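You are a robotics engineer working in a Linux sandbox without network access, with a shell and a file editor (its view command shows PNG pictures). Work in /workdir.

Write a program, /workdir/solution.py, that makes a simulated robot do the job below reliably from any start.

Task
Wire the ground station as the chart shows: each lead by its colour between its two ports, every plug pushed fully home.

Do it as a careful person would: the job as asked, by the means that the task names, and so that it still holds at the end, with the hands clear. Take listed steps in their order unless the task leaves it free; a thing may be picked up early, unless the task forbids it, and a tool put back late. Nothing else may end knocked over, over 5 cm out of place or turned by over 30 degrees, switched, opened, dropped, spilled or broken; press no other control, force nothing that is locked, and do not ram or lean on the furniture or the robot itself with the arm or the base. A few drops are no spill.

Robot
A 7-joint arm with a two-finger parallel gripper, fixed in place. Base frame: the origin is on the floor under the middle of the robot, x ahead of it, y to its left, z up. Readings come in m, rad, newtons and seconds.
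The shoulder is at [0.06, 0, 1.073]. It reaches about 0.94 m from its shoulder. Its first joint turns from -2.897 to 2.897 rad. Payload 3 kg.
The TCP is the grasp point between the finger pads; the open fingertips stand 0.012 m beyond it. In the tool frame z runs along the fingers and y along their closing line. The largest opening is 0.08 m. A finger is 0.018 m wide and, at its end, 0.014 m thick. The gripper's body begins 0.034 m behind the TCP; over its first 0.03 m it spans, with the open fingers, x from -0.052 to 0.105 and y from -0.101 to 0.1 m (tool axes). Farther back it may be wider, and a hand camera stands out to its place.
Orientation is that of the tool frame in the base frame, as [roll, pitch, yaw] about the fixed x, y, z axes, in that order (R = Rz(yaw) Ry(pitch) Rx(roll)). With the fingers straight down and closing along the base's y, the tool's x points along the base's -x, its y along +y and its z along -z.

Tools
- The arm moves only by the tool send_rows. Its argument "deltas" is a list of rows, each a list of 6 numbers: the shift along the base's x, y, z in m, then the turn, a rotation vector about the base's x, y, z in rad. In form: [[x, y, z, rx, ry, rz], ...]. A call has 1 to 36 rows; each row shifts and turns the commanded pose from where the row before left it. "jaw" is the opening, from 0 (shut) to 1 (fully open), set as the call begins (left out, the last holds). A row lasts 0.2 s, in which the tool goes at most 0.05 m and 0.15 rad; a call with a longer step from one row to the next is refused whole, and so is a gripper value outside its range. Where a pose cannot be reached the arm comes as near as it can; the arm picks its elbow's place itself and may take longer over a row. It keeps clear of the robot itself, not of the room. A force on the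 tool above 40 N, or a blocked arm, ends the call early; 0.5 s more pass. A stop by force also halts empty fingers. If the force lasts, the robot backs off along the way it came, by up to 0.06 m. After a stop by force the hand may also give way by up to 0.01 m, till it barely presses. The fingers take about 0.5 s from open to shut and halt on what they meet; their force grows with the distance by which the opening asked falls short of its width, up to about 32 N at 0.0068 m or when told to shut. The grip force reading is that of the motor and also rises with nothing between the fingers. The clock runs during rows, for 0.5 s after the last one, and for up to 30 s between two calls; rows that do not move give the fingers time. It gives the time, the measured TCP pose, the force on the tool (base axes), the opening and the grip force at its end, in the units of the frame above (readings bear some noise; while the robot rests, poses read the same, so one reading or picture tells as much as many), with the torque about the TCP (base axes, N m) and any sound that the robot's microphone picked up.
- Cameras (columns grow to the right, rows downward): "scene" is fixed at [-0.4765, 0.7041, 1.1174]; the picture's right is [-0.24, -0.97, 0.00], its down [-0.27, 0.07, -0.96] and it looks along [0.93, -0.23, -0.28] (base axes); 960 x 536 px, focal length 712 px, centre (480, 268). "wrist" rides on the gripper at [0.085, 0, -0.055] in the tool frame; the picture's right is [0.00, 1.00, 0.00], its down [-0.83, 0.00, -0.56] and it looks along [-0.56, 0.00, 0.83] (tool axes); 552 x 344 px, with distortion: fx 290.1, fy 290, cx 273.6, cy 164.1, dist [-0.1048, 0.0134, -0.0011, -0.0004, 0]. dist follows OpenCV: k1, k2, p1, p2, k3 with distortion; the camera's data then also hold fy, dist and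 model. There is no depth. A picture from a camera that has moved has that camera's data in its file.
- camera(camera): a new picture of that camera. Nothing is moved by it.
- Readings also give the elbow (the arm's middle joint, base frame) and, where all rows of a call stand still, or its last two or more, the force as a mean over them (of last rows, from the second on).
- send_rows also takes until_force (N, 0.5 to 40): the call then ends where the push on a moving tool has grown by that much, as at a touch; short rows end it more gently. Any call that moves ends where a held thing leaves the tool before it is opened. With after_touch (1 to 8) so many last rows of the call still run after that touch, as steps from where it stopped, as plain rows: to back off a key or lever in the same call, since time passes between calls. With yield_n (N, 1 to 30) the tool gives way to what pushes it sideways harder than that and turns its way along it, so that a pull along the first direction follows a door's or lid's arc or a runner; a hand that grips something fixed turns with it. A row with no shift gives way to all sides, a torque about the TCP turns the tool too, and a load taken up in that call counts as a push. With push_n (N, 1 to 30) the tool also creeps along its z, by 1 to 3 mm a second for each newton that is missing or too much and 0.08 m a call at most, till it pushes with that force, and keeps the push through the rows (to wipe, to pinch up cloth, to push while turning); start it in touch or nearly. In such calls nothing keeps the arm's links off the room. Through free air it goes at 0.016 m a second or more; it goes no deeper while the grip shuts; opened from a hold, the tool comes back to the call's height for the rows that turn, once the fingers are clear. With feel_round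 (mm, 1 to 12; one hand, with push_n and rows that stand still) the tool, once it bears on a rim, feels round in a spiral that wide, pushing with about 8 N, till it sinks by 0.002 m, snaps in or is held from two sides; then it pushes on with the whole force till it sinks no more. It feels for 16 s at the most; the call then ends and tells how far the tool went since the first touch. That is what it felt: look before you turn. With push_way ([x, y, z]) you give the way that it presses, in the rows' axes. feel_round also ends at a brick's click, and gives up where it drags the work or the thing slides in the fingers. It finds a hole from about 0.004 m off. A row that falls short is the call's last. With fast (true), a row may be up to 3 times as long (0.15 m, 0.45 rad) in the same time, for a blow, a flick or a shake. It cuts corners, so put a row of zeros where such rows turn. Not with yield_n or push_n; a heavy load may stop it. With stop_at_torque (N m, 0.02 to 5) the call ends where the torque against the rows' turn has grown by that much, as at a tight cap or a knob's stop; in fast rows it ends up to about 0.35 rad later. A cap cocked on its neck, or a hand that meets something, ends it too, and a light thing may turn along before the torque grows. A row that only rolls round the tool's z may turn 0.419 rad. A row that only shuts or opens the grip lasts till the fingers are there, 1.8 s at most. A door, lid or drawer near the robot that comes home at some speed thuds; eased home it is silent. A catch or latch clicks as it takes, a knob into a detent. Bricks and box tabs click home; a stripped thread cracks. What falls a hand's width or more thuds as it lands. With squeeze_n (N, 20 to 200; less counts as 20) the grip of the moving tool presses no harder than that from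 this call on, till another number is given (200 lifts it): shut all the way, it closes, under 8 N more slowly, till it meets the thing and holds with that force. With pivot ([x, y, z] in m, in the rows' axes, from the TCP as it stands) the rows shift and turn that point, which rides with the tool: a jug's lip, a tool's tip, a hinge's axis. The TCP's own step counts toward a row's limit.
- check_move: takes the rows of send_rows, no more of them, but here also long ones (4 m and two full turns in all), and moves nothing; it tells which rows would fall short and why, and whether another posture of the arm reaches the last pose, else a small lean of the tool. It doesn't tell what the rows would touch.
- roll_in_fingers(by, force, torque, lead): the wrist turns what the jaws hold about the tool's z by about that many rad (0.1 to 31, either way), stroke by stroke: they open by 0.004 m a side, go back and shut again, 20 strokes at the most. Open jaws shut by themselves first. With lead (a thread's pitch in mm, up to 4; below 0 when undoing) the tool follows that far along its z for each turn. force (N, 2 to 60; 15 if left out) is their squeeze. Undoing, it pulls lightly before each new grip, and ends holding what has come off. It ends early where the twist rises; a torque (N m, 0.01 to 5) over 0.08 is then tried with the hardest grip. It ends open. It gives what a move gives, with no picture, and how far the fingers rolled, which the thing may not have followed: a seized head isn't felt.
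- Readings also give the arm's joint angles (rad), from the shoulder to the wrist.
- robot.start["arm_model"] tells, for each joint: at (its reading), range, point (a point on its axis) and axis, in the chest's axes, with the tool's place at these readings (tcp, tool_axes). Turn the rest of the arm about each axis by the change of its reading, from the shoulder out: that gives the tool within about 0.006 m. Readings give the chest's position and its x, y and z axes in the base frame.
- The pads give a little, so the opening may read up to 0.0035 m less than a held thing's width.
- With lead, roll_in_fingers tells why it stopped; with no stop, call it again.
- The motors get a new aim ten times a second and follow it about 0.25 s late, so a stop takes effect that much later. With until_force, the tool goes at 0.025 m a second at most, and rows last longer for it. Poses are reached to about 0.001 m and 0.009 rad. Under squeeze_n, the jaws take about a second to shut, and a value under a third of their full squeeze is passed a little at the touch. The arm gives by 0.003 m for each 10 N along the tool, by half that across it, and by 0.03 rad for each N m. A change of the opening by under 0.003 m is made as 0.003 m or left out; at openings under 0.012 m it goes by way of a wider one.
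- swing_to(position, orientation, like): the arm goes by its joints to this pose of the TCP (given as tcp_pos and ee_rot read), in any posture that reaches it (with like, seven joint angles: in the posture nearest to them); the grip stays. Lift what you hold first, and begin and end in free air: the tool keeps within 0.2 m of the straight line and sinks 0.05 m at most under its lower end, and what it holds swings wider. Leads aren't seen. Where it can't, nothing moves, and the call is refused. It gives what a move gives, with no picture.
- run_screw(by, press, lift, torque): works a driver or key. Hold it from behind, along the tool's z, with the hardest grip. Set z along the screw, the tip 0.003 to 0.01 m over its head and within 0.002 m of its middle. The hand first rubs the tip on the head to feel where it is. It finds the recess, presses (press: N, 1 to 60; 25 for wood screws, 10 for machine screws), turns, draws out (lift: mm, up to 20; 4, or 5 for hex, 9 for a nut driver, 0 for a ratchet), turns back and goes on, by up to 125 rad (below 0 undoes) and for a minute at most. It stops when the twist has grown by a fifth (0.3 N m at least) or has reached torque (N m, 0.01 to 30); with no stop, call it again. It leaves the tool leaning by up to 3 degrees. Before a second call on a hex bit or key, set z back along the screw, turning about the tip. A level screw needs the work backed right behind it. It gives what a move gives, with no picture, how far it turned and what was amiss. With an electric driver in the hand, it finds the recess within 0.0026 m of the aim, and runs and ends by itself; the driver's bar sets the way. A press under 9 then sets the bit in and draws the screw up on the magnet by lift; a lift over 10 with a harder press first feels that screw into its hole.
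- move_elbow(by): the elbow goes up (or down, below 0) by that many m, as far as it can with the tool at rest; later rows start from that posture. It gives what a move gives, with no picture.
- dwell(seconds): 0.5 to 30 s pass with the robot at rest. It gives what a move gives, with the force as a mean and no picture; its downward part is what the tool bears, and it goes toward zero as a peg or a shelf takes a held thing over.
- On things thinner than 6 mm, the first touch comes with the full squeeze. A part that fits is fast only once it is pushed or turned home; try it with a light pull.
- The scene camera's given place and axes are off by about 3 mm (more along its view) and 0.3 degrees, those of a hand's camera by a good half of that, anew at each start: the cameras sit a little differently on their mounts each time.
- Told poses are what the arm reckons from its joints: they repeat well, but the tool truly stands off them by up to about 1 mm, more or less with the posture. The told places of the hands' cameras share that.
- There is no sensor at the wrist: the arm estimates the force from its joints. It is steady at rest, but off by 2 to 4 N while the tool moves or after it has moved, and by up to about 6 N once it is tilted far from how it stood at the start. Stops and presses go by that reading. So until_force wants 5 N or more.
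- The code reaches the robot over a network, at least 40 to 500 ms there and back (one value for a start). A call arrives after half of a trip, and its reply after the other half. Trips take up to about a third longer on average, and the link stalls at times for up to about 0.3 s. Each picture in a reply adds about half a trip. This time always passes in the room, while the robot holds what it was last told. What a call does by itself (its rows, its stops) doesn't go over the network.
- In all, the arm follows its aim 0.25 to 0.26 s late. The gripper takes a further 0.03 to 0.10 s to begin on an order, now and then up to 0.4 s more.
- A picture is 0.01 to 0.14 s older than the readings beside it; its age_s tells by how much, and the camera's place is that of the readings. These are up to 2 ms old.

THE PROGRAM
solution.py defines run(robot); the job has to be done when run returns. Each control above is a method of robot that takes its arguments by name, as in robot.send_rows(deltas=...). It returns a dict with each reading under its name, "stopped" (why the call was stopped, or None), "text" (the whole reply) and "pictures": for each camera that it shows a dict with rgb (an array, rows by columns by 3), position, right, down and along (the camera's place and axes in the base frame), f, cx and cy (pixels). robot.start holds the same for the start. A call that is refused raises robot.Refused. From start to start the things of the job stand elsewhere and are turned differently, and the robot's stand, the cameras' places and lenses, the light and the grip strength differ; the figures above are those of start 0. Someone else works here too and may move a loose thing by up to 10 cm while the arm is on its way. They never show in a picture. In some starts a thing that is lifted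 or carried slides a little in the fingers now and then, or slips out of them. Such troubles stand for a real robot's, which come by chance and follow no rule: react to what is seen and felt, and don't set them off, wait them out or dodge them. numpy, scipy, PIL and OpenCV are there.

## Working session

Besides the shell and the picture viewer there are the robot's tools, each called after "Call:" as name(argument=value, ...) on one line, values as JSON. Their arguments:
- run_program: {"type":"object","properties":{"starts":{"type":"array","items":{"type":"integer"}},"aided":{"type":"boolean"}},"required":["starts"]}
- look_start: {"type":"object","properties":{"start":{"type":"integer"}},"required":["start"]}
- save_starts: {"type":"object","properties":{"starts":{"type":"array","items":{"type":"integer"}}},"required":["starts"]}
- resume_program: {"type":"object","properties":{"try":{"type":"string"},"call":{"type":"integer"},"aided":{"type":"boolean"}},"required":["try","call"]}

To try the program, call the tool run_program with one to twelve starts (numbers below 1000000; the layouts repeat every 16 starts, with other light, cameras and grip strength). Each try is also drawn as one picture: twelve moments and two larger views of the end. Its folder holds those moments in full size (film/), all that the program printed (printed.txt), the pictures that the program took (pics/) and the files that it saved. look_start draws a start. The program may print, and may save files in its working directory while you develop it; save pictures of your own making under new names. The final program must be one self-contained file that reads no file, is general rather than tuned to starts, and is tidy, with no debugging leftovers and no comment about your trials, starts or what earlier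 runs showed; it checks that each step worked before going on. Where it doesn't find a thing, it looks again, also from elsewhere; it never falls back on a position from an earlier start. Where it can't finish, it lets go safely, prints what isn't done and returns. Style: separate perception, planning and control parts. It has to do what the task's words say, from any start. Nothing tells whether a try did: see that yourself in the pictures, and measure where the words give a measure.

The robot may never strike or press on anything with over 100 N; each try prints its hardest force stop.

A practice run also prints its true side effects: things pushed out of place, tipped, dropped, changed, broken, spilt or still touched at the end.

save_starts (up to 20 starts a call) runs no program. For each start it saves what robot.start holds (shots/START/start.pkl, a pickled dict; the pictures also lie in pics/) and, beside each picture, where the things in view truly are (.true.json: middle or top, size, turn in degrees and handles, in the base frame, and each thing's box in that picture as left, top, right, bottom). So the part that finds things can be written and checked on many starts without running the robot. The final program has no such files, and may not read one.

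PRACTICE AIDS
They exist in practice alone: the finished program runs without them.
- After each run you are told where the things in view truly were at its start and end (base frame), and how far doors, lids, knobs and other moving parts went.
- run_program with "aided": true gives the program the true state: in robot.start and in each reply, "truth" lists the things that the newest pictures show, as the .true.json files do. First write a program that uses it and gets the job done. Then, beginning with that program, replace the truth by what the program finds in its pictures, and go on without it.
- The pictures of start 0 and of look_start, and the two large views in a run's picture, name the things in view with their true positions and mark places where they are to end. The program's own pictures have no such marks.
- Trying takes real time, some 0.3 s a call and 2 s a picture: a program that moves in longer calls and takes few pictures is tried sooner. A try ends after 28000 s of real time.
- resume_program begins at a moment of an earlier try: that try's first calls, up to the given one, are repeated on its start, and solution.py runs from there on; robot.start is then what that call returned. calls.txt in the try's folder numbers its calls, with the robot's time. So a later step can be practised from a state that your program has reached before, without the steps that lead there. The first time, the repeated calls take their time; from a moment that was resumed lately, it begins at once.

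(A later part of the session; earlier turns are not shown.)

```bash
cd /workdir && ls src old dev && cat build.sh && wc -l src/*.py && grep -n "raised" -n src/*.py
```

```text
dev:
brief.sh
closeups.py
collect.py
crowd.py
debug.py
ed.py
elb.py
force.py
geo.py
ins.py
jams.py
lib.py
load.py
mont.py
odd.sh
pick.py
plough.py
ports0.npy
replay.py
rock.py
rough.npy
runlib.py
shed.py
slide.py
steps.py
t1.py
t10.py
t11.py
t12.py
t13.py
t14.py
t15.py
t16.py
t17.py
t18.py
t19.py
t2.py
t20.py
t21.py
t22.py
t23.py
t24.py
t3.py
t4.py
t5.py
t6.py
t7.py
t8.py
t9.py

old:
final_028.py
final_041.py
src_010
src_013
src_015
src_017
src_023
src_025
src_027
src_039
src_041
src_054

src:
a_base.py
b_station.py
c_chart.py
d_leads.py
e_plan.py
f_arm.py
g_job.py
#!/bin/bash
cd /workdir
if [ "$1" = final ]; then cat src/*.py | grep -v '#DBG' > solution.py; else cat src/*.py dev/debug.py > solution.py; echo "$2" >> solution.py; fi
python3 -c "import ast;ast.parse(open('solution.py').read())"
  195 src/a_base.py
  231 src/b_station.py
   83 src/c_chart.py
  310 src/d_leads.py
  432 src/e_plan.py
  130 src/f_arm.py
  401 src/g_job.py
 1782 total
src/d_leads.py:155:    raised = fit_plug(sights, plug, (0.01, 0.01, 0.003, 0.5, 0.04, 0.04))
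src/d_leads.py:156:    return raised if raised.match > flat.match + 0.06 and raised.centre[2] > flat.centre[2] else flat
src/d_leads.py:291:        """The plug's match, raised where a cord leads on from its cone; that tells its front from its back."""
src/g_job.py:70:            raised = [self.at_height(p, height) for p in (arm.aim, pose) if self.height_of(p) < height]
src/g_job.py:72:                self.rise(raised.pop(0))
src/g_job.py:76:            if arm.move(*raised, pose, step=0.049, jaw=jaw):
src/g_job.py:221:        Next to a loose mate it is first raised, which gathers the cord in from where it trails.
```

```bash
cd /workdir && cat src/d_leads.py
```

```text
# ======================================================================================
# Perception: the leads
# ======================================================================================

@dataclass(frozen=True)
class Plug:
    """A plug by the middle of its grip; yaw and pitch give the way that its pin points."""
    colour: str
    centre: np.ndarray
    yaw: float
    pitch: float = 0.0
    roll: float = 0.0
    match: float = 0.0      # how well its outline covers what the pictures show, up to 1
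    seat: Port = None

    @cached_property
    def axes(self):
        return Rotation.from_euler("ZYX", [self.yaw, -self.pitch, self.roll]).as_matrix()

    def along(self, distance):
        return self.centre + distance * self.axes[:, 0]

    @classmethod
    def seated(cls, colour, port):
        return cls(colour, port.centre - heading(port.yaw) * BODY_LENGTH / 2, port.yaw, seat=port)


def plug_parts():
    """Grip and cone, then the rooms that pin and cord may take, as the corners of convex pieces in the plug's axes."""
    half, flat, back = BODY_WIDTH / 2, BODY_WIDTH / 2 - 0.0015, -BODY_LENGTH / 2
    section = [(a * p, b * q) for a in (-1, 1) for b in (-1, 1) for p, q in ((half, flat), (flat, half))]
    angles = np.arange(12) * np.pi / 6

    def ring(x, radius):
        return [(x, radius * np.cos(a), radius * np.sin(a)) for a in angles]

    tail = back - RELIEF_LENGTH
    return [np.array([(x, y, z) for x in (back, -back) for y, z in section]),
            np.array(ring(back, 0.0044) + ring(tail, 0.003)),
            np.array(ring(-back + 0.001, 0.003) + ring(-back + VIDEO_PIN, 0.003)),
            np.array(ring(tail, 0.003) + ring(tail - 0.012, 0.006))]


GRIP, CONE, PIN_ROOM, CORD_ROOM = plug_parts()
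PLUG_TOP = np.vstack([lattice((*GRIP.min(0)[:2], BODY_WIDTH / 2), GRIP.max(0), 0.007),
                      lattice((CONE[:, 0].min(), -0.003, 0.003), PIN_ROOM.max(0), 0.007)])


class Sight:
    """A wrist view sorted by colour: a share per lead colour, the bare wood, and what hides the bench."""

    def __init__(self, view, station, seated=()):
        self.view = view
        self.fingers = finger_mask(view)
        cases = [np.zeros_like(self.fingers) for _ in DEVICE_TYPES]
        for mask, kind, stand in zip(cases, DEVICE_TYPES, station.stands):
            corners = box_corners((-kind.width / 2, -kind.depth, 0), (kind.width / 2, 0, CASE_HEIGHT))
            paint_hull(mask, view, stand.at(*corners.T))
        receiver, hub, every_case = (cv2.dilate(m, np.ones((3, 3))) > 0 for m in (*cases[:2], np.max(cases, 0)))
        plugged = np.zeros_like(self.fingers)
        for plug, part in itertools.product(seated, (GRIP, CONE)):
            paint_hull(plugged, view, plug.centre + 1.15 * part @ plug.axes.T)
        self.cases = every_case
        self.hidden = every_case | (self.fingers > 0) | (plugged > 0)
        self.lookalikes = {"blue": receiver, "red": hub, "white": every_case}
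        colour = log_colour(cv2.GaussianBlur(view.rgb, (0, 0), 0.6))
        woody = (abs(colour[..., 0] - 0.26) < 0.2) & (abs(colour[..., 1] - 0.42) < 0.2) & ~self.hidden
        wood = np.median(colour[woody], 0) if woody.sum() > 500 else np.array([0.25, 0.38, 4.8], np.float32)
        redness, yellowness, brightness = np.moveaxis(colour - wood, 2, 0)
        self.wood = (abs(redness) < 0.16) & (abs(yellowness - 1.3 * redness) < 0.16) & ~self.hidden
        weight = self.wood.astype(np.float32)
        light = cv2.blur(weight * brightness, (41, 41)) / (cv2.blur(weight, (41, 41)) + 0.02)
        coolness = -(redness + yellowness) / 2
        blue = ramp(coolness, 0.38, 0.56) * ramp(-yellowness, 0.3, 0.45)
        green = ramp(-redness, 0.2, 0.5) * ramp(yellowness - 0.5 * redness, 0.0, 0.2)
        tinted = cv2.dilate(np.maximum(blue, green), np.ones((3, 3)))
        self.shares = {
            "red": ramp(redness - 0.4 * yellowness, 0.25, 0.6), "green": green, "blue": blue,
            "yellow": ramp(yellowness - 1.5 * redness, 0.2, 0.5) * ramp(yellowness, 0.1, 0.25) * (1 - tinted),
            "white": ramp(coolness, 0.07, 0.19) * ramp(brightness - light, -0.15, 0.1) * (1 - tinted)}

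    def others(self, colour):
        return np.max([share for c, share in self.shares.items() if c != colour], 0)

    def telling(self, colour):
        """Where the picture tells whether the colour's lead is there: not behind fingers, leads or its like."""
        covered = (cv2.dilate(self.others(colour) * ~self.cases, np.ones((3, 3))) > 0.5) & (self.shares[colour] < 0.8)
        return ~(covered | (self.fingers > 0) | self.lookalikes.get(colour, False))


def outline_distance(view, centre, axes, pixels, parts=(GRIP, CONE)):
    """Signed distance in pixels from a plug's outline, negative inside."""
    distances = []
    for part in parts:
        corners = view.project(centre + part @ axes.T)
        hull = corners[cv2.convexHull(corners.astype(np.float32), returnPoints=False).ravel()]
        edges = np.roll(hull, -1, 0) - hull
        normals = np.column_stack([edges[:, 1], -edges[:, 0]]) / (np.linalg.norm(edges, axis=1)[:, None] + 1e-9)
        distances.append((pixels @ normals.T - (hull * normals).sum(1)).max(1))
    return np.min(distances, 0)


def fit_outline(sights, colour, place, spread, margins):
    """Fits the numbers of place(numbers) -> (centre, axes), each near zero by its spread, to the colour seen.

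    Returns the numbers and the worst overlap of outline and colour over the sights.
    """
    numbers = np.zeros(len(spread))
    known = [sight.telling(colour) for sight in sights]
    for margin in margins:
        centre, axes = place(numbers)
        patches = []
        for sight, usable in zip(sights, known):
            scale = sight.view.focal[0] / np.linalg.norm(centre - sight.view.position)
            rows, columns = np.nonzero(usable)
            pixels = np.column_stack([columns, rows]).astype(float)
            pixels = pixels[abs(pixels - sight.view.project(centre)).max(1) < 0.055 * scale]
            pixels = pixels[outline_distance(sight.view, centre, axes, pixels) < margin * scale + 1.5]
            unsure = (CORD_ROOM, PIN_ROOM) if colour == "white" else (CORD_ROOM,)
            pixels = pixels[(outline_distance(sight.view, centre, axes, pixels, unsure) > 0)
                            | (outline_distance(sight.view, centre, axes, pixels) < -1.5)]
            seen = sight.shares[colour][pixels[:, 1].astype(int), pixels[:, 0].astype(int)]
            patches.append((sight.view, pixels, seen, max(1.5, 0.6 * margin * scale)))

        def covers(v):
            return [np.clip(0.5 - outline_distance(view, *place(v), pixels) / soft, 0, 1)
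                    for view, pixels, _, soft in patches]

        def residuals(u):
            return np.concatenate([cover - patch[2] for cover, patch in zip(covers(u * spread), patches)] + [u])

        numbers = spread * least_squares(lambda u: residuals(u - 1), numbers / spread + 1, diff_step=0.01,
                                         max_nfev=12, ftol=1e-3).x - spread
    overlaps = [np.minimum(cover, seen).sum() / np.maximum(cover, seen).sum() if cover.sum() > 40 else 0.0
                for cover, (_, _, seen, _) in zip(covers(numbers), patches)]
    return numbers, min(overlaps)


def fit_plug(sights, plug, spread=(0.01, 0.01, 0.0002, 0.5, 0.001, 0.001)):
    """The plug's place, yaw, pitch and roll refined on the sights; by default it only slides and turns."""
    def moved(v):
        return Plug(plug.colour, plug.centre + v[:3], plug.yaw + v[3], plug.pitch + v[4], plug.roll + v[5])

    numbers, match = fit_outline(sights, plug.colour, lambda v: (moved(v).centre, moved(v).axes), np.array(spread),
                                 (0.006, 0.002))
    return replace(moved(numbers), match=match)


def fit_lying_plug(sights, plug, bench_z):
    """The plug flat on the bench, unless the sights together show that it lies on something."""
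    flat = fit_plug(sights, Plug(plug.colour, np.append(plug.centre[:2], bench_z + BODY_WIDTH / 2), plug.yaw))
    if flat.match > 0.82 or len(sights) < 2:
        return flat
    raised = fit_plug(sights, plug, (0.01, 0.01, 0.003, 0.5, 0.04, 0.04))
    return raised if raised.match > flat.match + 0.06 and raised.centre[2] > flat.centre[2] else flat


def stand_out(sight, plug):
    """How far a plug in a port stands out from home, and how well that agrees with the sight."""
    def drawn_out(v):
        return plug.along(-v[0]) + plug.axes[:, 1] * v[1], plug.axes

    numbers, match = fit_outline([sight], plug.colour, drawn_out, np.array([0.004, 0.0005]), (0.008, 0.003))
    return numbers[0], match


def plug_kernels(cell):
    """Filters that answer to a plug seen from above, one for each of 24 headings in the map's plane."""
    ticks = np.arange(-14, 15) * cell
    right, out = np.meshgrid(ticks, ticks)
    kernels = {}
    for angle in np.arange(24) * np.pi / 12:
        x, y = -right * np.sin(angle) - out * np.cos(angle), abs(right * np.cos(angle) - out * np.sin(angle))
        body, cone = (abs(x) < 0.013) & (y < 0.0062), (x < -0.015) & (x > -0.025) & (y < 0.003)
        beside = (abs(x) < 0.024) & (y > 0.0095) & (y < 0.0135)
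        front = (x > 0.017) & (x < 0.025) & (y < 0.004)
        kernels[angle] = (0.85 * body / body.sum() + 0.15 * cone / cone.sum()
                          - 0.4 * beside / beside.sum() - 0.25 * front / front.sum()).astype(np.float32)
    return kernels


class BenchMap:
    """The bench before the row, seen from above and pieced together from several sights."""
    CELL, LEFT = 0.002, -0.30

    def __init__(self, sights, station):
        self.sights, self.row = sights, station.row
        self.loose = []     # the plugs found lying on it
        right, out = np.meshgrid(np.arange(self.LEFT, 0.80, self.CELL), np.arange(0, 0.44, self.CELL))
        low, high = self.row.at(right, out, 0.003), self.row.at(right, out, 0.011)
        nearest = np.full(right.shape, np.inf)
        self.shares = {colour: np.zeros(right.shape, np.float32) for colour in COLOURS}
        self.solids = {colour: np.zeros(right.shape, np.float32) for colour in COLOURS}
        self.wood = np.zeros(right.shape, bool)
        for sight in sights:
            view = sight.view
            distance = np.linalg.norm(low - view.position, axis=2)
            use = (view.sample((~sight.hidden).astype(np.float32), low) > 0.99) & (distance < nearest)
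            nearest[use] = distance[use]
            self.wood[use] = view.sample(sight.wood.astype(np.float32), low)[use] > 0.5
            for colour, share in sight.shares.items():
                below = view.sample(share, low)
                self.shares[colour][use] = below[use]
                self.solids[colour][use] = np.minimum(below, view.sample(share, high))[use]
        wood = cv2.morphologyEx(self.wood.astype(np.uint8), cv2.MORPH_OPEN, np.ones((5, 5)))
        self.top = cv2.morphologyEx(wood, cv2.MORPH_CLOSE, np.ones((25, 25))).astype(np.float32)
        near_top = cv2.dilate(self.top, np.ones((5, 5)))
        self.shares["white"] *= near_top
        self.solids["white"] *= near_top

    def value(self, image, points):
        """The map image at the places under the points; zero off the map."""
        local = self.row.local(np.asarray(points))
        cells = ((local[..., :2] - (self.LEFT, 0)) / self.CELL).reshape(1, -1, 2).astype(np.float32)
        return cv2.remap(image, cells[..., 0], cells[..., 1], cv2.INTER_LINEAR).reshape(local.shape[:-1])

    def others(self, colour):
        return np.max([share for c, share in self.shares.items() if c != colour], 0)

    def occupied(self, colour, own_weight):
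        """Where there is no bare bench, the colour's own lead counting only by its weight."""
        own = cv2.dilate(self.shares[colour], np.ones((3, 3))) > 0.5
        return np.maximum(np.where(own, own_weight, ~self.wood), self.others(colour)).astype(np.float32)

    def touches_others(self, colour):
        """Whether the colour's lead lies on, under or against another one; specks such as pins don't count."""
        leads = {}
        for c, share in self.shares.items():
            _, labels, stats, _ = cv2.connectedComponentsWithStats((share > 0.7).astype(np.uint8))
            leads[c] = ((labels > 0) & (stats[labels, cv2.CC_STAT_AREA] > 25)).astype(np.uint8)
        return bool((cv2.dilate(leads.pop(colour), np.ones((5, 5))) & np.max(list(leads.values()), 0)).any())

    def sights_of(self, point):
        """The sights that show the point's surroundings, the nearest first."""
        showing = [s for s in self.sights if s.view.shows(point, 12)
                   and not s.view.sample(s.fingers, point[None, None], cv2.INTER_NEAREST).any()]
        return sorted(showing, key=lambda s: np.linalg.norm(s.view.position - point))

    def shows_empty(self, port, colour):
        """Whether the port is in plain sight without a plug of the colour in it."""
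        face = Stand(port.centre, port.yaw)
        mouth = face.at(*lattice((-0.004, 0, -0.004), (0.004, 0, 0.004), 0.001).T)[None]
        grip = face.at(*lattice((-0.004, 0.008, 0), (0.004, 0.026, 0), 0.002).T)[None]
        return any(s.view.sample(np.maximum(s.shares[colour], s.others(colour)), mouth).mean() < 0.5
                   and s.view.sample(s.shares[colour], grip).mean() < 0.8 for s in self.sights_of(port.centre)[:1])

    def clutter_round(self, plug):
        """A function that tells for points how much of any lead lies there, the plug itself left out."""
        sight = (self.sights_of(plug.centre) or self.sights)[0]
        own = np.zeros_like(sight.fingers)
        for part in (GRIP, CONE, PIN_ROOM):
            paint_hull(own, sight.view, plug.centre + part @ plug.axes.T)
        own = cv2.dilate(own, np.ones((5, 5))) > 0
        others = np.max([s * ~own if c in (plug.colour, "white") else s for c, s in sight.shares.items()], 0)
        others = (ramp(others, 0.35, 0.7) * ~sight.hidden).astype(np.float32)
        return lambda points: sight.view.sample(others, points[None])[0]

    def plugs_of(self, colour):
        return [plug for plug in self.loose if plug.colour == colour]

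    def tops_round(self, plug):
        """Points on the upper sides of the other loose plugs."""
        return np.reshape([p.centre + PLUG_TOP @ p.axes.T for p in self.loose
                           if np.linalg.norm(p.centre - plug.centre) > 0.01], (-1, 3))

    def find_plugs(self, colour, count):
        """Adds up to count plugs of the colour to the loose ones, the clearest first."""
        evidence = np.maximum(self.solids[colour], 0.35 * self.others(colour))
        kernels = plug_kernels(self.CELL)
        answers = np.array([cv2.filter2D(evidence, -1, k, borderType=cv2.BORDER_CONSTANT) for k in kernels.values()])
        best, plugs = answers.max(0), []
        for _ in range(count + 2 if count else 0):
            j, i = np.unravel_index(best.argmax(), best.shape)
            if best[j, i] < 0.4:
                break
            centre = self.row.at(self.LEFT + i * self.CELL, j * self.CELL, BODY_WIDTH / 2)
            yaw = self.row.yaw + list(kernels)[answers[:, j, i].argmax()]
            cv2.circle(best, (int(i), int(j)), 6, 0, -1)
            sights = self.sights_of(centre)[:2]
            if sights and all(np.linalg.norm(centre - p.along(-0.005)) > 0.02 or p.match < 0.6 for p in plugs):
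                plugs.append(max((fit_lying_plug(sights, Plug(colour, centre, yaw + flip), self.row.origin[2])
                                  for flip in (0, np.pi)), key=self.likelihood))
        kept = []
        for plug in sorted(plugs, key=self.likelihood, reverse=True):
            if plug.match > 0.5 and all(np.linalg.norm(plug.centre - p.centre) > 0.012 for p in kept):
                kept.append(plug)
        self.loose += kept[:count]

    def likelihood(self, plug):
        """The plug's match, raised where a cord leads on from its cone; that tells its front from its back."""
        yaws = plug.yaw + np.radians(np.arange(-40, 41, 4))
        rays = np.multiply.outer(np.arange(0.004, 0.03, 0.002), np.array([heading(yaw) for yaw in yaws]))
        evidence = np.maximum(self.shares[plug.colour], 0.5 * self.others(plug.colour))
        tail = plug.along(-BODY_LENGTH / 2 - RELIEF_LENGTH)
        return plug.match + 0.2 * self.value(evidence, tail - rays).mean(0).max()


@dataclass(frozen=True)
class Hold:
    """How a plug sits in the fingers: its middle from the TCP in the hand's axes, and its pitch in them."""
    colour: str
    offset: np.ndarray
    pitch: float

    @classmethod
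    def taken(cls, plug, pose):
        """The hold that comes of shutting the fingers at the pose: they centre the plug and turn it square."""
        forward, _, up = plug.axes[:, 0] @ pose.axes
        return cls(plug.colour, (plug.centre - pose.position) @ pose.axes * (1, 0, 1), np.arctan2(up, forward))
```

```bash
cd /workdir && cat src/a_base.py src/b_station.py src/c_chart.py
```

```text
"""Wires the ground station: reads the chart, then plugs in each lead, plug by plug.

The file has four parts: geometry, perception, planning and control.
Lengths are in metres and angles in radians, in the robot's base frame unless said otherwise.
"""
import contextlib
import itertools
from collections import Counter
from dataclasses import astuple, dataclass, replace
from functools import cached_property

import cv2
import numpy as np
from scipy.ndimage import gaussian_filter1d, map_coordinates
from scipy.optimize import least_squares
from scipy.spatial.transform import Rotation

# ======================================================================================
# Geometry: the measures of the things, frames and cameras
# ======================================================================================

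UP = np.array([0.0, 0.0, 1.0])
COLOURS = ("red", "green", "blue", "yellow", "white")


@dataclass(frozen=True)
class DeviceType:
    name: str
    shade: int      # channel in case_masks: blue, red or dark
    middle: float   # usual place along the row, from the first port
    width: float
    depth: float
    ports: tuple    # (label, offset to the right of the middle, length of the pin that it takes)


POWER_PIN, VIDEO_PIN = 0.009, 0.013
DEVICE_TYPES = (
    DeviceType("receiver", 0, 0.024, 0.108, 0.072, (("POWER", -0.024, POWER_PIN), ("OUT", 0.024, VIDEO_PIN))),
    DeviceType("hub", 1, 0.182, 0.148, 0.082,
               (("9 V", -0.046, POWER_PIN), ("5 V", 0.0, POWER_PIN), ("12 V", 0.046, POWER_PIN))),
    DeviceType("recorder", 2, 0.358, 0.148, 0.076,
               (("POWER", -0.046, POWER_PIN), ("IN", 0.0, VIDEO_PIN), ("OUT", 0.046, VIDEO_PIN))),
    DeviceType("monitor", 2, 0.528, 0.136, 0.058, (("POWER", -0.024, POWER_PIN), ("IN", 0.024, VIDEO_PIN))),
)
ROW_LENGTH = 0.552      # first port to last port
CASE_HEIGHT = 0.066
PORT_HEIGHT = 0.036
USUAL_BENCH_Z = 0.74    # first guess only; the bench's height is measured

BODY_LENGTH, BODY_WIDTH = 0.028, 0.013      # a plug's grip
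RELIEF_LENGTH = 0.011                       # the cone between grip and cord
CORD_LENGTH = 0.42


def unit(v):
    return v / np.linalg.norm(v)


def heading(yaw):
    return np.array([np.cos(yaw), np.sin(yaw), 0.0])


def wrap(angle):
    return (angle + np.pi) % (2 * np.pi) - np.pi


def turn(vector):
    return Rotation.from_rotvec(vector).as_matrix()


TOOL_TO_LEVEL = np.diag([-1.0, 1.0, -1.0])


@dataclass(frozen=True)
class Pose:
    """The TCP with the fingers down, tipped by tilt toward yaw and rolled about that heading.

    The camera trails behind. The yaw is not wrapped, so it also says which way round the wrist has gone.
    """
    position: np.ndarray
    yaw: float
    tilt: float
    roll: float = 0.0

    @classmethod
    def of(cls, reading, near_yaw):
        level = Rotation.from_euler("xyz", reading["ee_rot"]).as_matrix() @ TOOL_TO_LEVEL
        yaw, roll, pitch = Rotation.from_matrix(level).as_euler("ZXY")
        return cls(np.array(reading["tcp_pos"]), near_yaw + wrap(yaw - near_yaw), -pitch, roll)

    @cached_property
    def axes(self):
        """The hand's forward, left and up; up runs from the fingertips to the wrist."""
        return Rotation.from_euler("ZXY", [self.yaw, self.roll, -self.tilt]).as_matrix()

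    def shifted(self, by):
        return replace(self, position=self.position + by)

    def angle_to(self, other):
        return abs(other.yaw - self.yaw) + np.hypot(other.tilt - self.tilt, other.roll - self.roll)

    def toward(self, other, share):
        return Pose(*(a + share * (b - a) for a, b in zip(astuple(self), astuple(other))))


@dataclass(frozen=True)
class Stand:
    """An upright frame on the bench: right along a face, out from it toward the robot, and up."""
    origin: np.ndarray
    yaw: float      # the heading into the face

    @property
    def ahead(self):
        return heading(self.yaw)

    @property
    def right(self):
        return np.cross(self.ahead, UP)

    @cached_property
    def axes(self):
        return np.column_stack([self.right, -self.ahead, UP])

    def at(self, right, out, up):
        return self.origin + np.stack(np.broadcast_arrays(right, out, up), -1) @ self.axes.T

    def local(self, points):
        return (points - self.origin) @ self.axes


@dataclass
class View:
    """A picture with its camera. The axes' columns are right, down and along."""
    rgb: np.ndarray
    position: np.ndarray
    axes: np.ndarray
    focal: np.ndarray
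    centre: np.ndarray
    dist: np.ndarray
    hand: tuple = None      # (pose, opening) for the wrist camera

    @classmethod
    def of(cls, picture, hand=None):
        axes = np.column_stack([picture["right"], picture["down"], picture["along"]])
        return cls(np.ascontiguousarray(picture["rgb"]), np.array(picture["position"], float), axes,
                   np.array([picture["f"], picture.get("fy", picture["f"])]),
                   np.array([picture["cx"], picture["cy"]]), np.array(picture.get("dist", [0.0] * 5), float), hand)

    def corrected(self, mount):
        """The view with the camera shifted and turned on its mount by six numbers in its own axes."""
        return replace(self, position=self.position + self.axes @ mount[:3], axes=self.axes @ turn(mount[3:]))

    def project(self, points):
        """Pixels of the points; those behind the camera or far outside its field land far off the picture."""
        p = (np.asarray(points) - self.position) @ self.axes
        depth = np.maximum(p[..., 2], 1e-4)
        x, y = p[..., 0] / depth, p[..., 1] / depth
        k1, k2, p1, p2, k3 = self.dist
        r2 = x * x + y * y
        gain = 1 + r2 * (k1 + r2 * (k2 + r2 * k3))
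        bent = np.stack([x * gain + 2 * p1 * x * y + p2 * (r2 + 2 * x * x),
                         y * gain + p1 * (r2 + 2 * y * y) + 2 * p2 * x * y], -1)
        return np.clip(bent * self.focal + self.centre, -5000, 5000)

    def rays(self, pixels):
        flat = ((np.asarray(pixels, float) - self.centre) / self.focal).reshape(-1, 1, 2)
        xy = cv2.undistortPoints(flat, np.eye(3), self.dist).reshape(-1, 2)
        return (np.column_stack([xy, np.ones(len(xy))]) @ self.axes.T).reshape(np.shape(pixels)[:-1] + (3,))

    def on_level(self, pixels, z):
        rays = self.rays(pixels)
        return self.position + rays * ((z - self.position[2]) / rays[..., 2:])

    def shows(self, point, margin):
        u, v = self.project(point)
        return margin < u < self.rgb.shape[1] - margin and margin < v < self.rgb.shape[0] - margin

    def sample(self, image, points, mode=cv2.INTER_LINEAR):
        """The image's values at a grid of points; zero outside the picture."""
        uv = self.project(points).astype(np.float32)
        return cv2.remap(image, uv[..., 0], uv[..., 1], mode)


def lattice(low, high, step):
    axes = [np.linspace(a, b, max(1, int(np.ceil((b - a) / step)) + 1)) for a, b in zip(low, high)]
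    return np.stack(np.meshgrid(*axes), -1).reshape(-1, 3)


def box_corners(low, high):
    return np.array(list(itertools.product(*zip(low, high))))


def paint_hull(mask, view, points):
    cv2.fillConvexPoly(mask, cv2.convexHull(np.rint(view.project(points)).astype(np.int32)), 1)


# ======================================================================================
# Perception: the station
# ======================================================================================

@dataclass(frozen=True)
class Port:
    name: str
    centre: np.ndarray
    yaw: float
    pin: float


@dataclass
class Station:
    """The four devices, each as the frame at the foot of its face's middle."""
    stands: list

    @classmethod
    def in_row(cls, row):
        return cls([Stand(row.at(kind.middle, 0, 0), row.yaw) for kind in DEVICE_TYPES])

    @property
    def bench_z(self):
        return self.stands[0].origin[2]

    @cached_property
    def ports(self):
        return [Port(f"{kind.name} {label}", stand.at(offset, 0, PORT_HEIGHT), stand.yaw, pin)
                for kind, stand in zip(DEVICE_TYPES, self.stands) for label, offset, pin in kind.ports]

    @cached_property
    def row(self):
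        first, last = self.ports[0].centre, self.ports[-1].centre
        ahead = np.cross(UP, last - first)
        return Stand(first - PORT_HEIGHT * UP, np.arctan2(ahead[1], ahead[0]))


def unclipped(rgb, clipped):
    """Restores the channels that bright light has driven to their limit, which turns wood white and blue cyan."""
    r, g, b = np.split(rgb, 3, axis=2)
    wood = (clipped[..., :1] & (b < 0.84 * g)) * b * (1.8, 1.4, 1.0)
    blue = (clipped[..., 2:] & (r < 0.8 * g)) * r * (1.0, 1.7, 2.8)
    white = clipped.all(2, keepdims=True) * rgb * 1.3
    return np.maximum.reduce([rgb, clipped * wood, clipped * blue, white])


def balanced(view):
    """The view without its camera's colour cast and at the usual brightness.

    The grey to go by is that of the fingers or, for the fixed camera, that of the walls and the robot.
    """
    if view.hand:
        greys, usual = cv2.erode(finger_mask(view), np.ones((9, 9))) > 0, (126, 122, 116)
    else:
        brightness = view.rgb.mean(2)
        greys, usual = brightness >= np.percentile(brightness, 75), (208, 204, 198)
    rgb = view.rgb * (usual / np.median(view.rgb[greys], 0).clip(1))
    return replace(view, rgb=unclipped(rgb, view.rgb > 240).astype(np.float32))


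def case_masks(rgb):
    """Where the picture is blue, red and dark grey, with the lettering closed over."""
    smooth = cv2.medianBlur(rgb, 5) + 4
    r, g, b = np.moveaxis(smooth, 2, 0)
    masks = ((b > 1.5 * r) & (b > 1.15 * g), (r > 1.9 * g) & (g < 1.3 * b),
             (smooth.max(2) < 1.35 * smooth.min(2)) & (g < 130))
    return np.dstack([cv2.morphologyEx(m.astype(np.uint8), cv2.MORPH_CLOSE, np.ones((9, 9))) for m in masks])


def row_template():
    """Footprint samples (right, ahead, shade, weight) about the hub's middle: cases count, their rims count against."""
    samples = []
    for kind in DEVICE_TYPES:
        for right, ahead in itertools.product(np.arange(-0.08, 0.081, 0.008), np.arange(-0.012, 0.1, 0.008)):
            if abs(right) < kind.width / 2 + 0.012 and ahead < kind.depth + 0.012:
                inside = abs(right) < kind.width / 2 and 0 < ahead < kind.depth
                samples.append((kind.middle - DEVICE_TYPES[1].middle + right, ahead - 0.04, kind.shade,
                                1.0 if inside else -0.7))
    return np.array(samples)


def find_row(view):
    """The row of devices, to a centimetre or two, from any picture that shows it; None if it isn't there."""
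    cell = 0.004
    ticks = np.arange(-1.2, 1.2, cell)
    x, y = np.meshgrid(ticks, ticks)
    masks = case_masks(view.rgb)
    footprint = np.minimum.reduce([view.sample(masks, np.dstack([x, y, np.full_like(x, USUAL_BENCH_Z + h)]),
                                               cv2.INTER_NEAREST) for h in (0.004, 0.035, 0.064)])
    footprint = cv2.GaussianBlur(footprint.astype(np.float32), (0, 0), 1.5)
    right, ahead, shade, weight = row_template().T
    shift_x, shift_y = (s.reshape(-1, 1) for s in np.meshgrid(np.arange(-8, 9), np.arange(-8, 9)))
    red = cv2.blur(footprint[..., 1], (19, 19))
    best_score, best = 0.25, None
    for _ in range(3):
        j, i = np.unravel_index(red.argmax(), red.shape)
        red[max(j - 30, 0):j + 30, max(i - 30, 0):i + 30] = 0
        for yaw in np.radians(np.arange(-180, 180, 2)):
            cols = i + shift_x + np.rint((right * np.sin(yaw) + ahead * np.cos(yaw)) / cell).astype(int)
            rows = j + shift_y + np.rint((ahead * np.sin(yaw) - right * np.cos(yaw)) / cell).astype(int)
            found = footprint[rows.clip(0, len(ticks) - 1), cols.clip(0, len(ticks) - 1), shade.astype(int)]
            scores = found @ weight / (weight > 0).sum()
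            k = scores.argmax()
            if scores[k] > best_score:
                hub = np.array([ticks[i] + shift_x[k, 0] * cell, ticks[j] + shift_y[k, 0] * cell, USUAL_BENCH_Z])
                best_score, best = scores[k], Stand(Stand(hub, yaw).at(-DEVICE_TYPES[1].middle, 0.04, 0), yaw)
    return best


def ring_response(view, stand, right, reach, step):
    """How like a port's rings the face looks, within reach of a place on it; rows run downward."""
    half = int(0.009 / step)
    ticks = np.arange(-half, half + 1) * step
    radius = np.hypot(*np.meshgrid(ticks, ticks))
    rings = np.exp(-((radius - 0.00725) / 0.0009) ** 2) + 0.4 * np.exp(-((radius - 0.003) / 0.0009) ** 2)
    span = half + int(reach / step)
    across, down = np.meshgrid(np.arange(-span, span + 1) * step, np.arange(-span, span + 1) * step)
    patch = view.sample(view.rgb[..., 1], stand.at(right + across, 0, PORT_HEIGHT - down), cv2.INTER_CUBIC)
    return cv2.matchTemplate(patch, rings.astype(np.float32), cv2.TM_CCOEFF_NORMED)


def response_peak(response, step):
    """The best match as (score, shift to the right, shift upward)."""
    _, score, _, (col, row) = cv2.minMaxLoc(response)
    return score, (col - (response.shape[1] - 1) / 2) * step, ((response.shape[0] - 1) / 2 - row) * step


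def place_devices(view, row):
    """The devices by their patterns of rings in a picture of the whole row; a faint one goes by the others."""
    shifts, step = {}, 0.0005
    for kind in DEVICE_TYPES:
        best_score = 0.42
        for out in np.arange(-0.02, 0.021, 0.008):
            stand = Stand(row.at(kind.middle, out, 0), row.yaw)
            response = np.mean([ring_response(view, stand, offset, 0.02, step) for _, offset, _ in kind.ports], 0)
            score, right, up = response_peak(response[len(response) // 2 - 12:len(response) // 2 + 13], step)
            if score > best_score:
                middle = view.on_level(view.project(stand.at(right, 0, PORT_HEIGHT + up)), row.origin[2] + PORT_HEIGHT)
                best_score, shifts[kind.middle] = score, middle - row.at(kind.middle, 0, PORT_HEIGHT)
    if len(shifts) < 2:
        return Station.in_row(row)
    slope, base = np.polyfit(list(shifts), list(shifts.values()), 1)
    origins = [row.at(k.middle, 0, 0) + shifts.get(k.middle, base + slope * k.middle) for k in DEVICE_TYPES]
    yaw = Station([Stand(origin, row.yaw) for origin in origins]).row.yaw
    return Station([Stand(origin, yaw) for origin in origins])


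def sight_rings(view, station, reach):
    """The pixel of every port's rings that the view shows whole, by the port's number."""
    sightings, step = {}, 0.0001
    hidden = cv2.dilate(finger_mask(view), np.ones((3, 3)))
    for number, port in enumerate(station.ports):
        face = Stand(port.centre - PORT_HEIGHT * UP, port.yaw)
        corners = face.at(*box_corners((-0.008, 0, PORT_HEIGHT - 0.008), (0.008, 0, PORT_HEIGHT + 0.008)).T)
        to_port = port.centre - view.position
        if (unit(to_port) @ face.ahead < 0.5 or np.linalg.norm(to_port) > 0.5
                or not all(view.shows(c, 4) for c in corners) or view.sample(hidden, corners[None]).any()):
            continue
        score, right, up = response_peak(ring_response(view, face, 0, reach, step), step)
        if score > 0.6 and max(abs(right), abs(up)) < reach - 2 * step:
            sightings[number] = view.project(face.at(right, 0, PORT_HEIGHT + up))
    return sightings


def pad_seams(view):
    """The ends of the four edges, two on each finger, where the black pad meets the grey finger."""
    pose, opening = view.hand
    rear = [(-0.0092, opening / 2 + 0.0094, up) for up in (-0.007, 0.005)]
    top = [(forward, opening / 2 + 0.0071, 0.0077) for forward in (-0.005, 0.005)]
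    return pose.position + np.vstack([[rear, top], np.array([rear, top]) * (1, -1, 1)]) @ pose.axes.T


def sight_seams(view):
    """Each pad seam as a pixel on it and its normal in the picture."""
    grey, steps = view.rgb.mean(2), np.arange(-18, 18, 0.1)
    seams = []
    for start, end in view.project(pad_seams(view)):
        normal = unit(np.array([end[1] - start[1], start[0] - end[0]]))
        normal *= np.sign(normal[0] * (start[0] - view.centre[0]))
        pixels = np.linspace(start, end, 25)[:, None] + steps[:, None] * normal
        profile = map_coordinates(grey, [pixels[..., 1], pixels[..., 0]], order=1).mean(0)
        seams.append(((start + end) / 2 + steps[gaussian_filter1d(profile, 8, order=1).argmax()] * normal, normal))
    return np.array(seams)


def adjust(views, station, mount, reach):
    """Fits the devices, the bench's height and the wrist camera's mount to the rings and fingers in raw views.

    A device that wasn't seen falls in line with the others.
    Returns the station, the mount and how often each port was seen.
    """
    sightings = [sight_rings(view.corrected(mount), station, reach) for view in views]
    on_seams, normals = np.median([sight_seams(view.corrected(mount)) for view in views], 0).swapaxes(0, 1)

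    def unpack(v):
        stands = [Stand(np.array([x, y, v[6]]), yaw) for x, y, yaw in v[7:19].reshape(4, 3)]
        return Station(stands), v[:6], v[19:].reshape(-1, 3)

    def residuals(v):
        fitted, fitted_mount, arm_errors = unpack(v)
        centres = np.array([port.centre for port in fitted.ports])
        seams = views[0].corrected(fitted_mount).project(pad_seams(views[0]).mean(1))
        out_of_line = centres - [port.centre for port in Station.in_row(fitted.row).ports]
        parts = [fitted_mount[:3] / 0.002, fitted_mount[3:] / 0.004, arm_errors.ravel() / 0.0004,
                 out_of_line.ravel() / 0.02,
                 wrap(v[9:19:3] - fitted.row.yaw) / 0.03, ((seams - on_seams) * normals).sum(1) / 0.4]
        for view, seen, error in zip(views, sightings, arm_errors):
            if seen:
                pixels = view.corrected(fitted_mount).project(centres[list(seen)] - error)
                parts.append((pixels - np.array(list(seen.values()))).ravel() / 0.2)
        return np.concatenate(parts)

    first = np.concatenate([mount, [station.bench_z]] + [[*s.origin[:2], s.yaw] for s in station.stands]
                           + [np.zeros(3 * len(views))])
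    fit = least_squares(residuals, first, loss="soft_l1", f_scale=2.0, x_scale=0.001, max_nfev=30)
    fitted, fitted_mount, _ = unpack(fit.x)
    return fitted, fitted_mount, [sum(n in seen for seen in sightings) for n in range(len(station.ports))]


def finger_mask(view):
    """Where the fingers stand in a wrist picture."""
    mask = np.zeros(view.rgb.shape[:2], np.uint8)
    pose, opening = view.hand
    sections = ((-0.0100, 0.0, 0.0150), (0.008, 0.0, 0.0165), (0.009, 0.007, 0.018), (0.040, 0.018, 0.042))
    for side, pair in itertools.product((-1, 1), zip(sections, sections[1:])):
        corners = np.array([(forward, side * (opening / 2 + left), up)
                            for up, inner, outer in pair for left in (inner, outer) for forward in (-0.0098, 0.0098)])
        paint_hull(mask, view, pose.position + corners @ pose.axes.T)
    return mask


# ======================================================================================
# Perception: colours and the chart
# ======================================================================================

def log_colour(rgb):
    """Redness, yellowness and brightness on a log scale, where light and colour cast only add an offset."""
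    r, g, b = np.moveaxis(np.log(rgb.clip(0) + 6), -1, 0)
    return np.stack([r - g, g - b, (r + g + b) / 3], -1)


def ramp(value, low, high):
    return np.clip((value - low) / (high - low), 0, 1)


def largest_blob(mask, thickness):
    mask = cv2.morphologyEx(mask.astype(np.uint8), cv2.MORPH_CLOSE, np.ones((13, 13)))
    _, labels, stats, _ = cv2.connectedComponentsWithStats(
        cv2.morphologyEx(mask, cv2.MORPH_OPEN, np.ones((thickness, thickness))))
    return labels == 1 + stats[1:, cv2.CC_STAT_AREA].argmax() if len(stats) > 1 else None


def read_chart(view, station):
    """The colour drawn at each port, left to right; None if the picture doesn't give a sound wiring.

    The chart draws the devices as panels in the row's order, with a line running down from each port.
    """
    right, rise = np.meshgrid(np.arange(-0.08, 0.60, 0.001), np.arange(0.28, 0.06, -0.001))
    card = log_colour(view.sample(view.rgb, station.row.at(right, -0.14 - 0.42 * rise, 0.09 + 0.9 * rise),
                                  cv2.INTER_CUBIC))
    blue_panel = largest_blob(card[..., 0] + card[..., 1] < -0.45, 15)
    red_panel = largest_blob(card[..., 0] - 0.4 * card[..., 1] > 0.25, 15)
    if blue_panel is None or red_panel is None:
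        return None
    first, width = np.flatnonzero(blue_panel.any(0))[0], red_panel.any(0).sum()
    foot = int(np.median([np.flatnonzero(column)[-1] for column in red_panel.T if column.any()]))
    for slope, drop in itertools.product((0, 0.01, -0.01, 0.02, -0.02, 0.035, -0.035), (12, 9, 15)):
        columns = np.arange(first, min(first + int(4.3 * width), card.shape[1]))
        rows = foot + drop + np.rint(slope * (columns - first - 1.5 * width)).astype(int)
        scan = np.mean([card[(rows + k).clip(0, len(card) - 1), columns] for k in range(-3, 4)], 0)
        wiring = wiring_of(coloured_lines(scan - np.median(scan, 0)), station)
        if wiring:
            return wiring
    return None


def coloured_lines(scan):
    """The colours of the lines that a scan across the card meets, by column; None unless there are two of each.

    The white ones are left out, as they vanish on a brightly lit card.
    """
    redness, yellowness, _ = cv2.GaussianBlur(scan[None], (0, 0), 1.2)[0].T
    signals = {"red": redness / 0.9, "green": np.minimum(-redness / 0.6, yellowness / 0.3),
               "blue": -(redness + yellowness), "yellow": (yellowness - abs(redness)) / 0.6}
    taken, lines = np.zeros(len(scan), bool), {}
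    for colour, signal in signals.items():
        strengths = []
        for _ in range(3):
            k = np.where(taken, -1, signal).argmax()
            strengths.append(signal[k])
            if len(strengths) < 3:
                lines[k] = colour
                taken[max(k - 10, 0):k + 11] = True
        if strengths[1] < 0.3 or strengths[2] > 0.6 * strengths[1]:
            return None
    return lines


def wiring_of(lines, station):
    """Gives the lines to the ports that are spaced as they are, and white to the other two; None if that is unsound."""
    if not lines:
        return None
    columns, places = sorted(lines), station.row.local(np.array([port.centre for port in station.ports]))[:, 0]

    def misfit(numbers):
        chosen = places[list(numbers)]
        return abs(np.polyval(np.polyfit(columns, chosen, 1), columns) - chosen).max()

    numbers = min(itertools.combinations(range(len(places)), len(lines)), key=misfit)
    wiring = [lines[columns[numbers.index(n)]] if n in numbers else "white" for n in range(len(places))]
    pins = {(colour, port.pin) for colour, port in zip(wiring, station.ports)}
    STATE['misfit'] = sorted(map(misfit, itertools.combinations(range(10), 8)))[:2]  #DBG
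    return wiring if misfit(numbers) < 0.007 and len(pins) == len(COLOURS) else None
```

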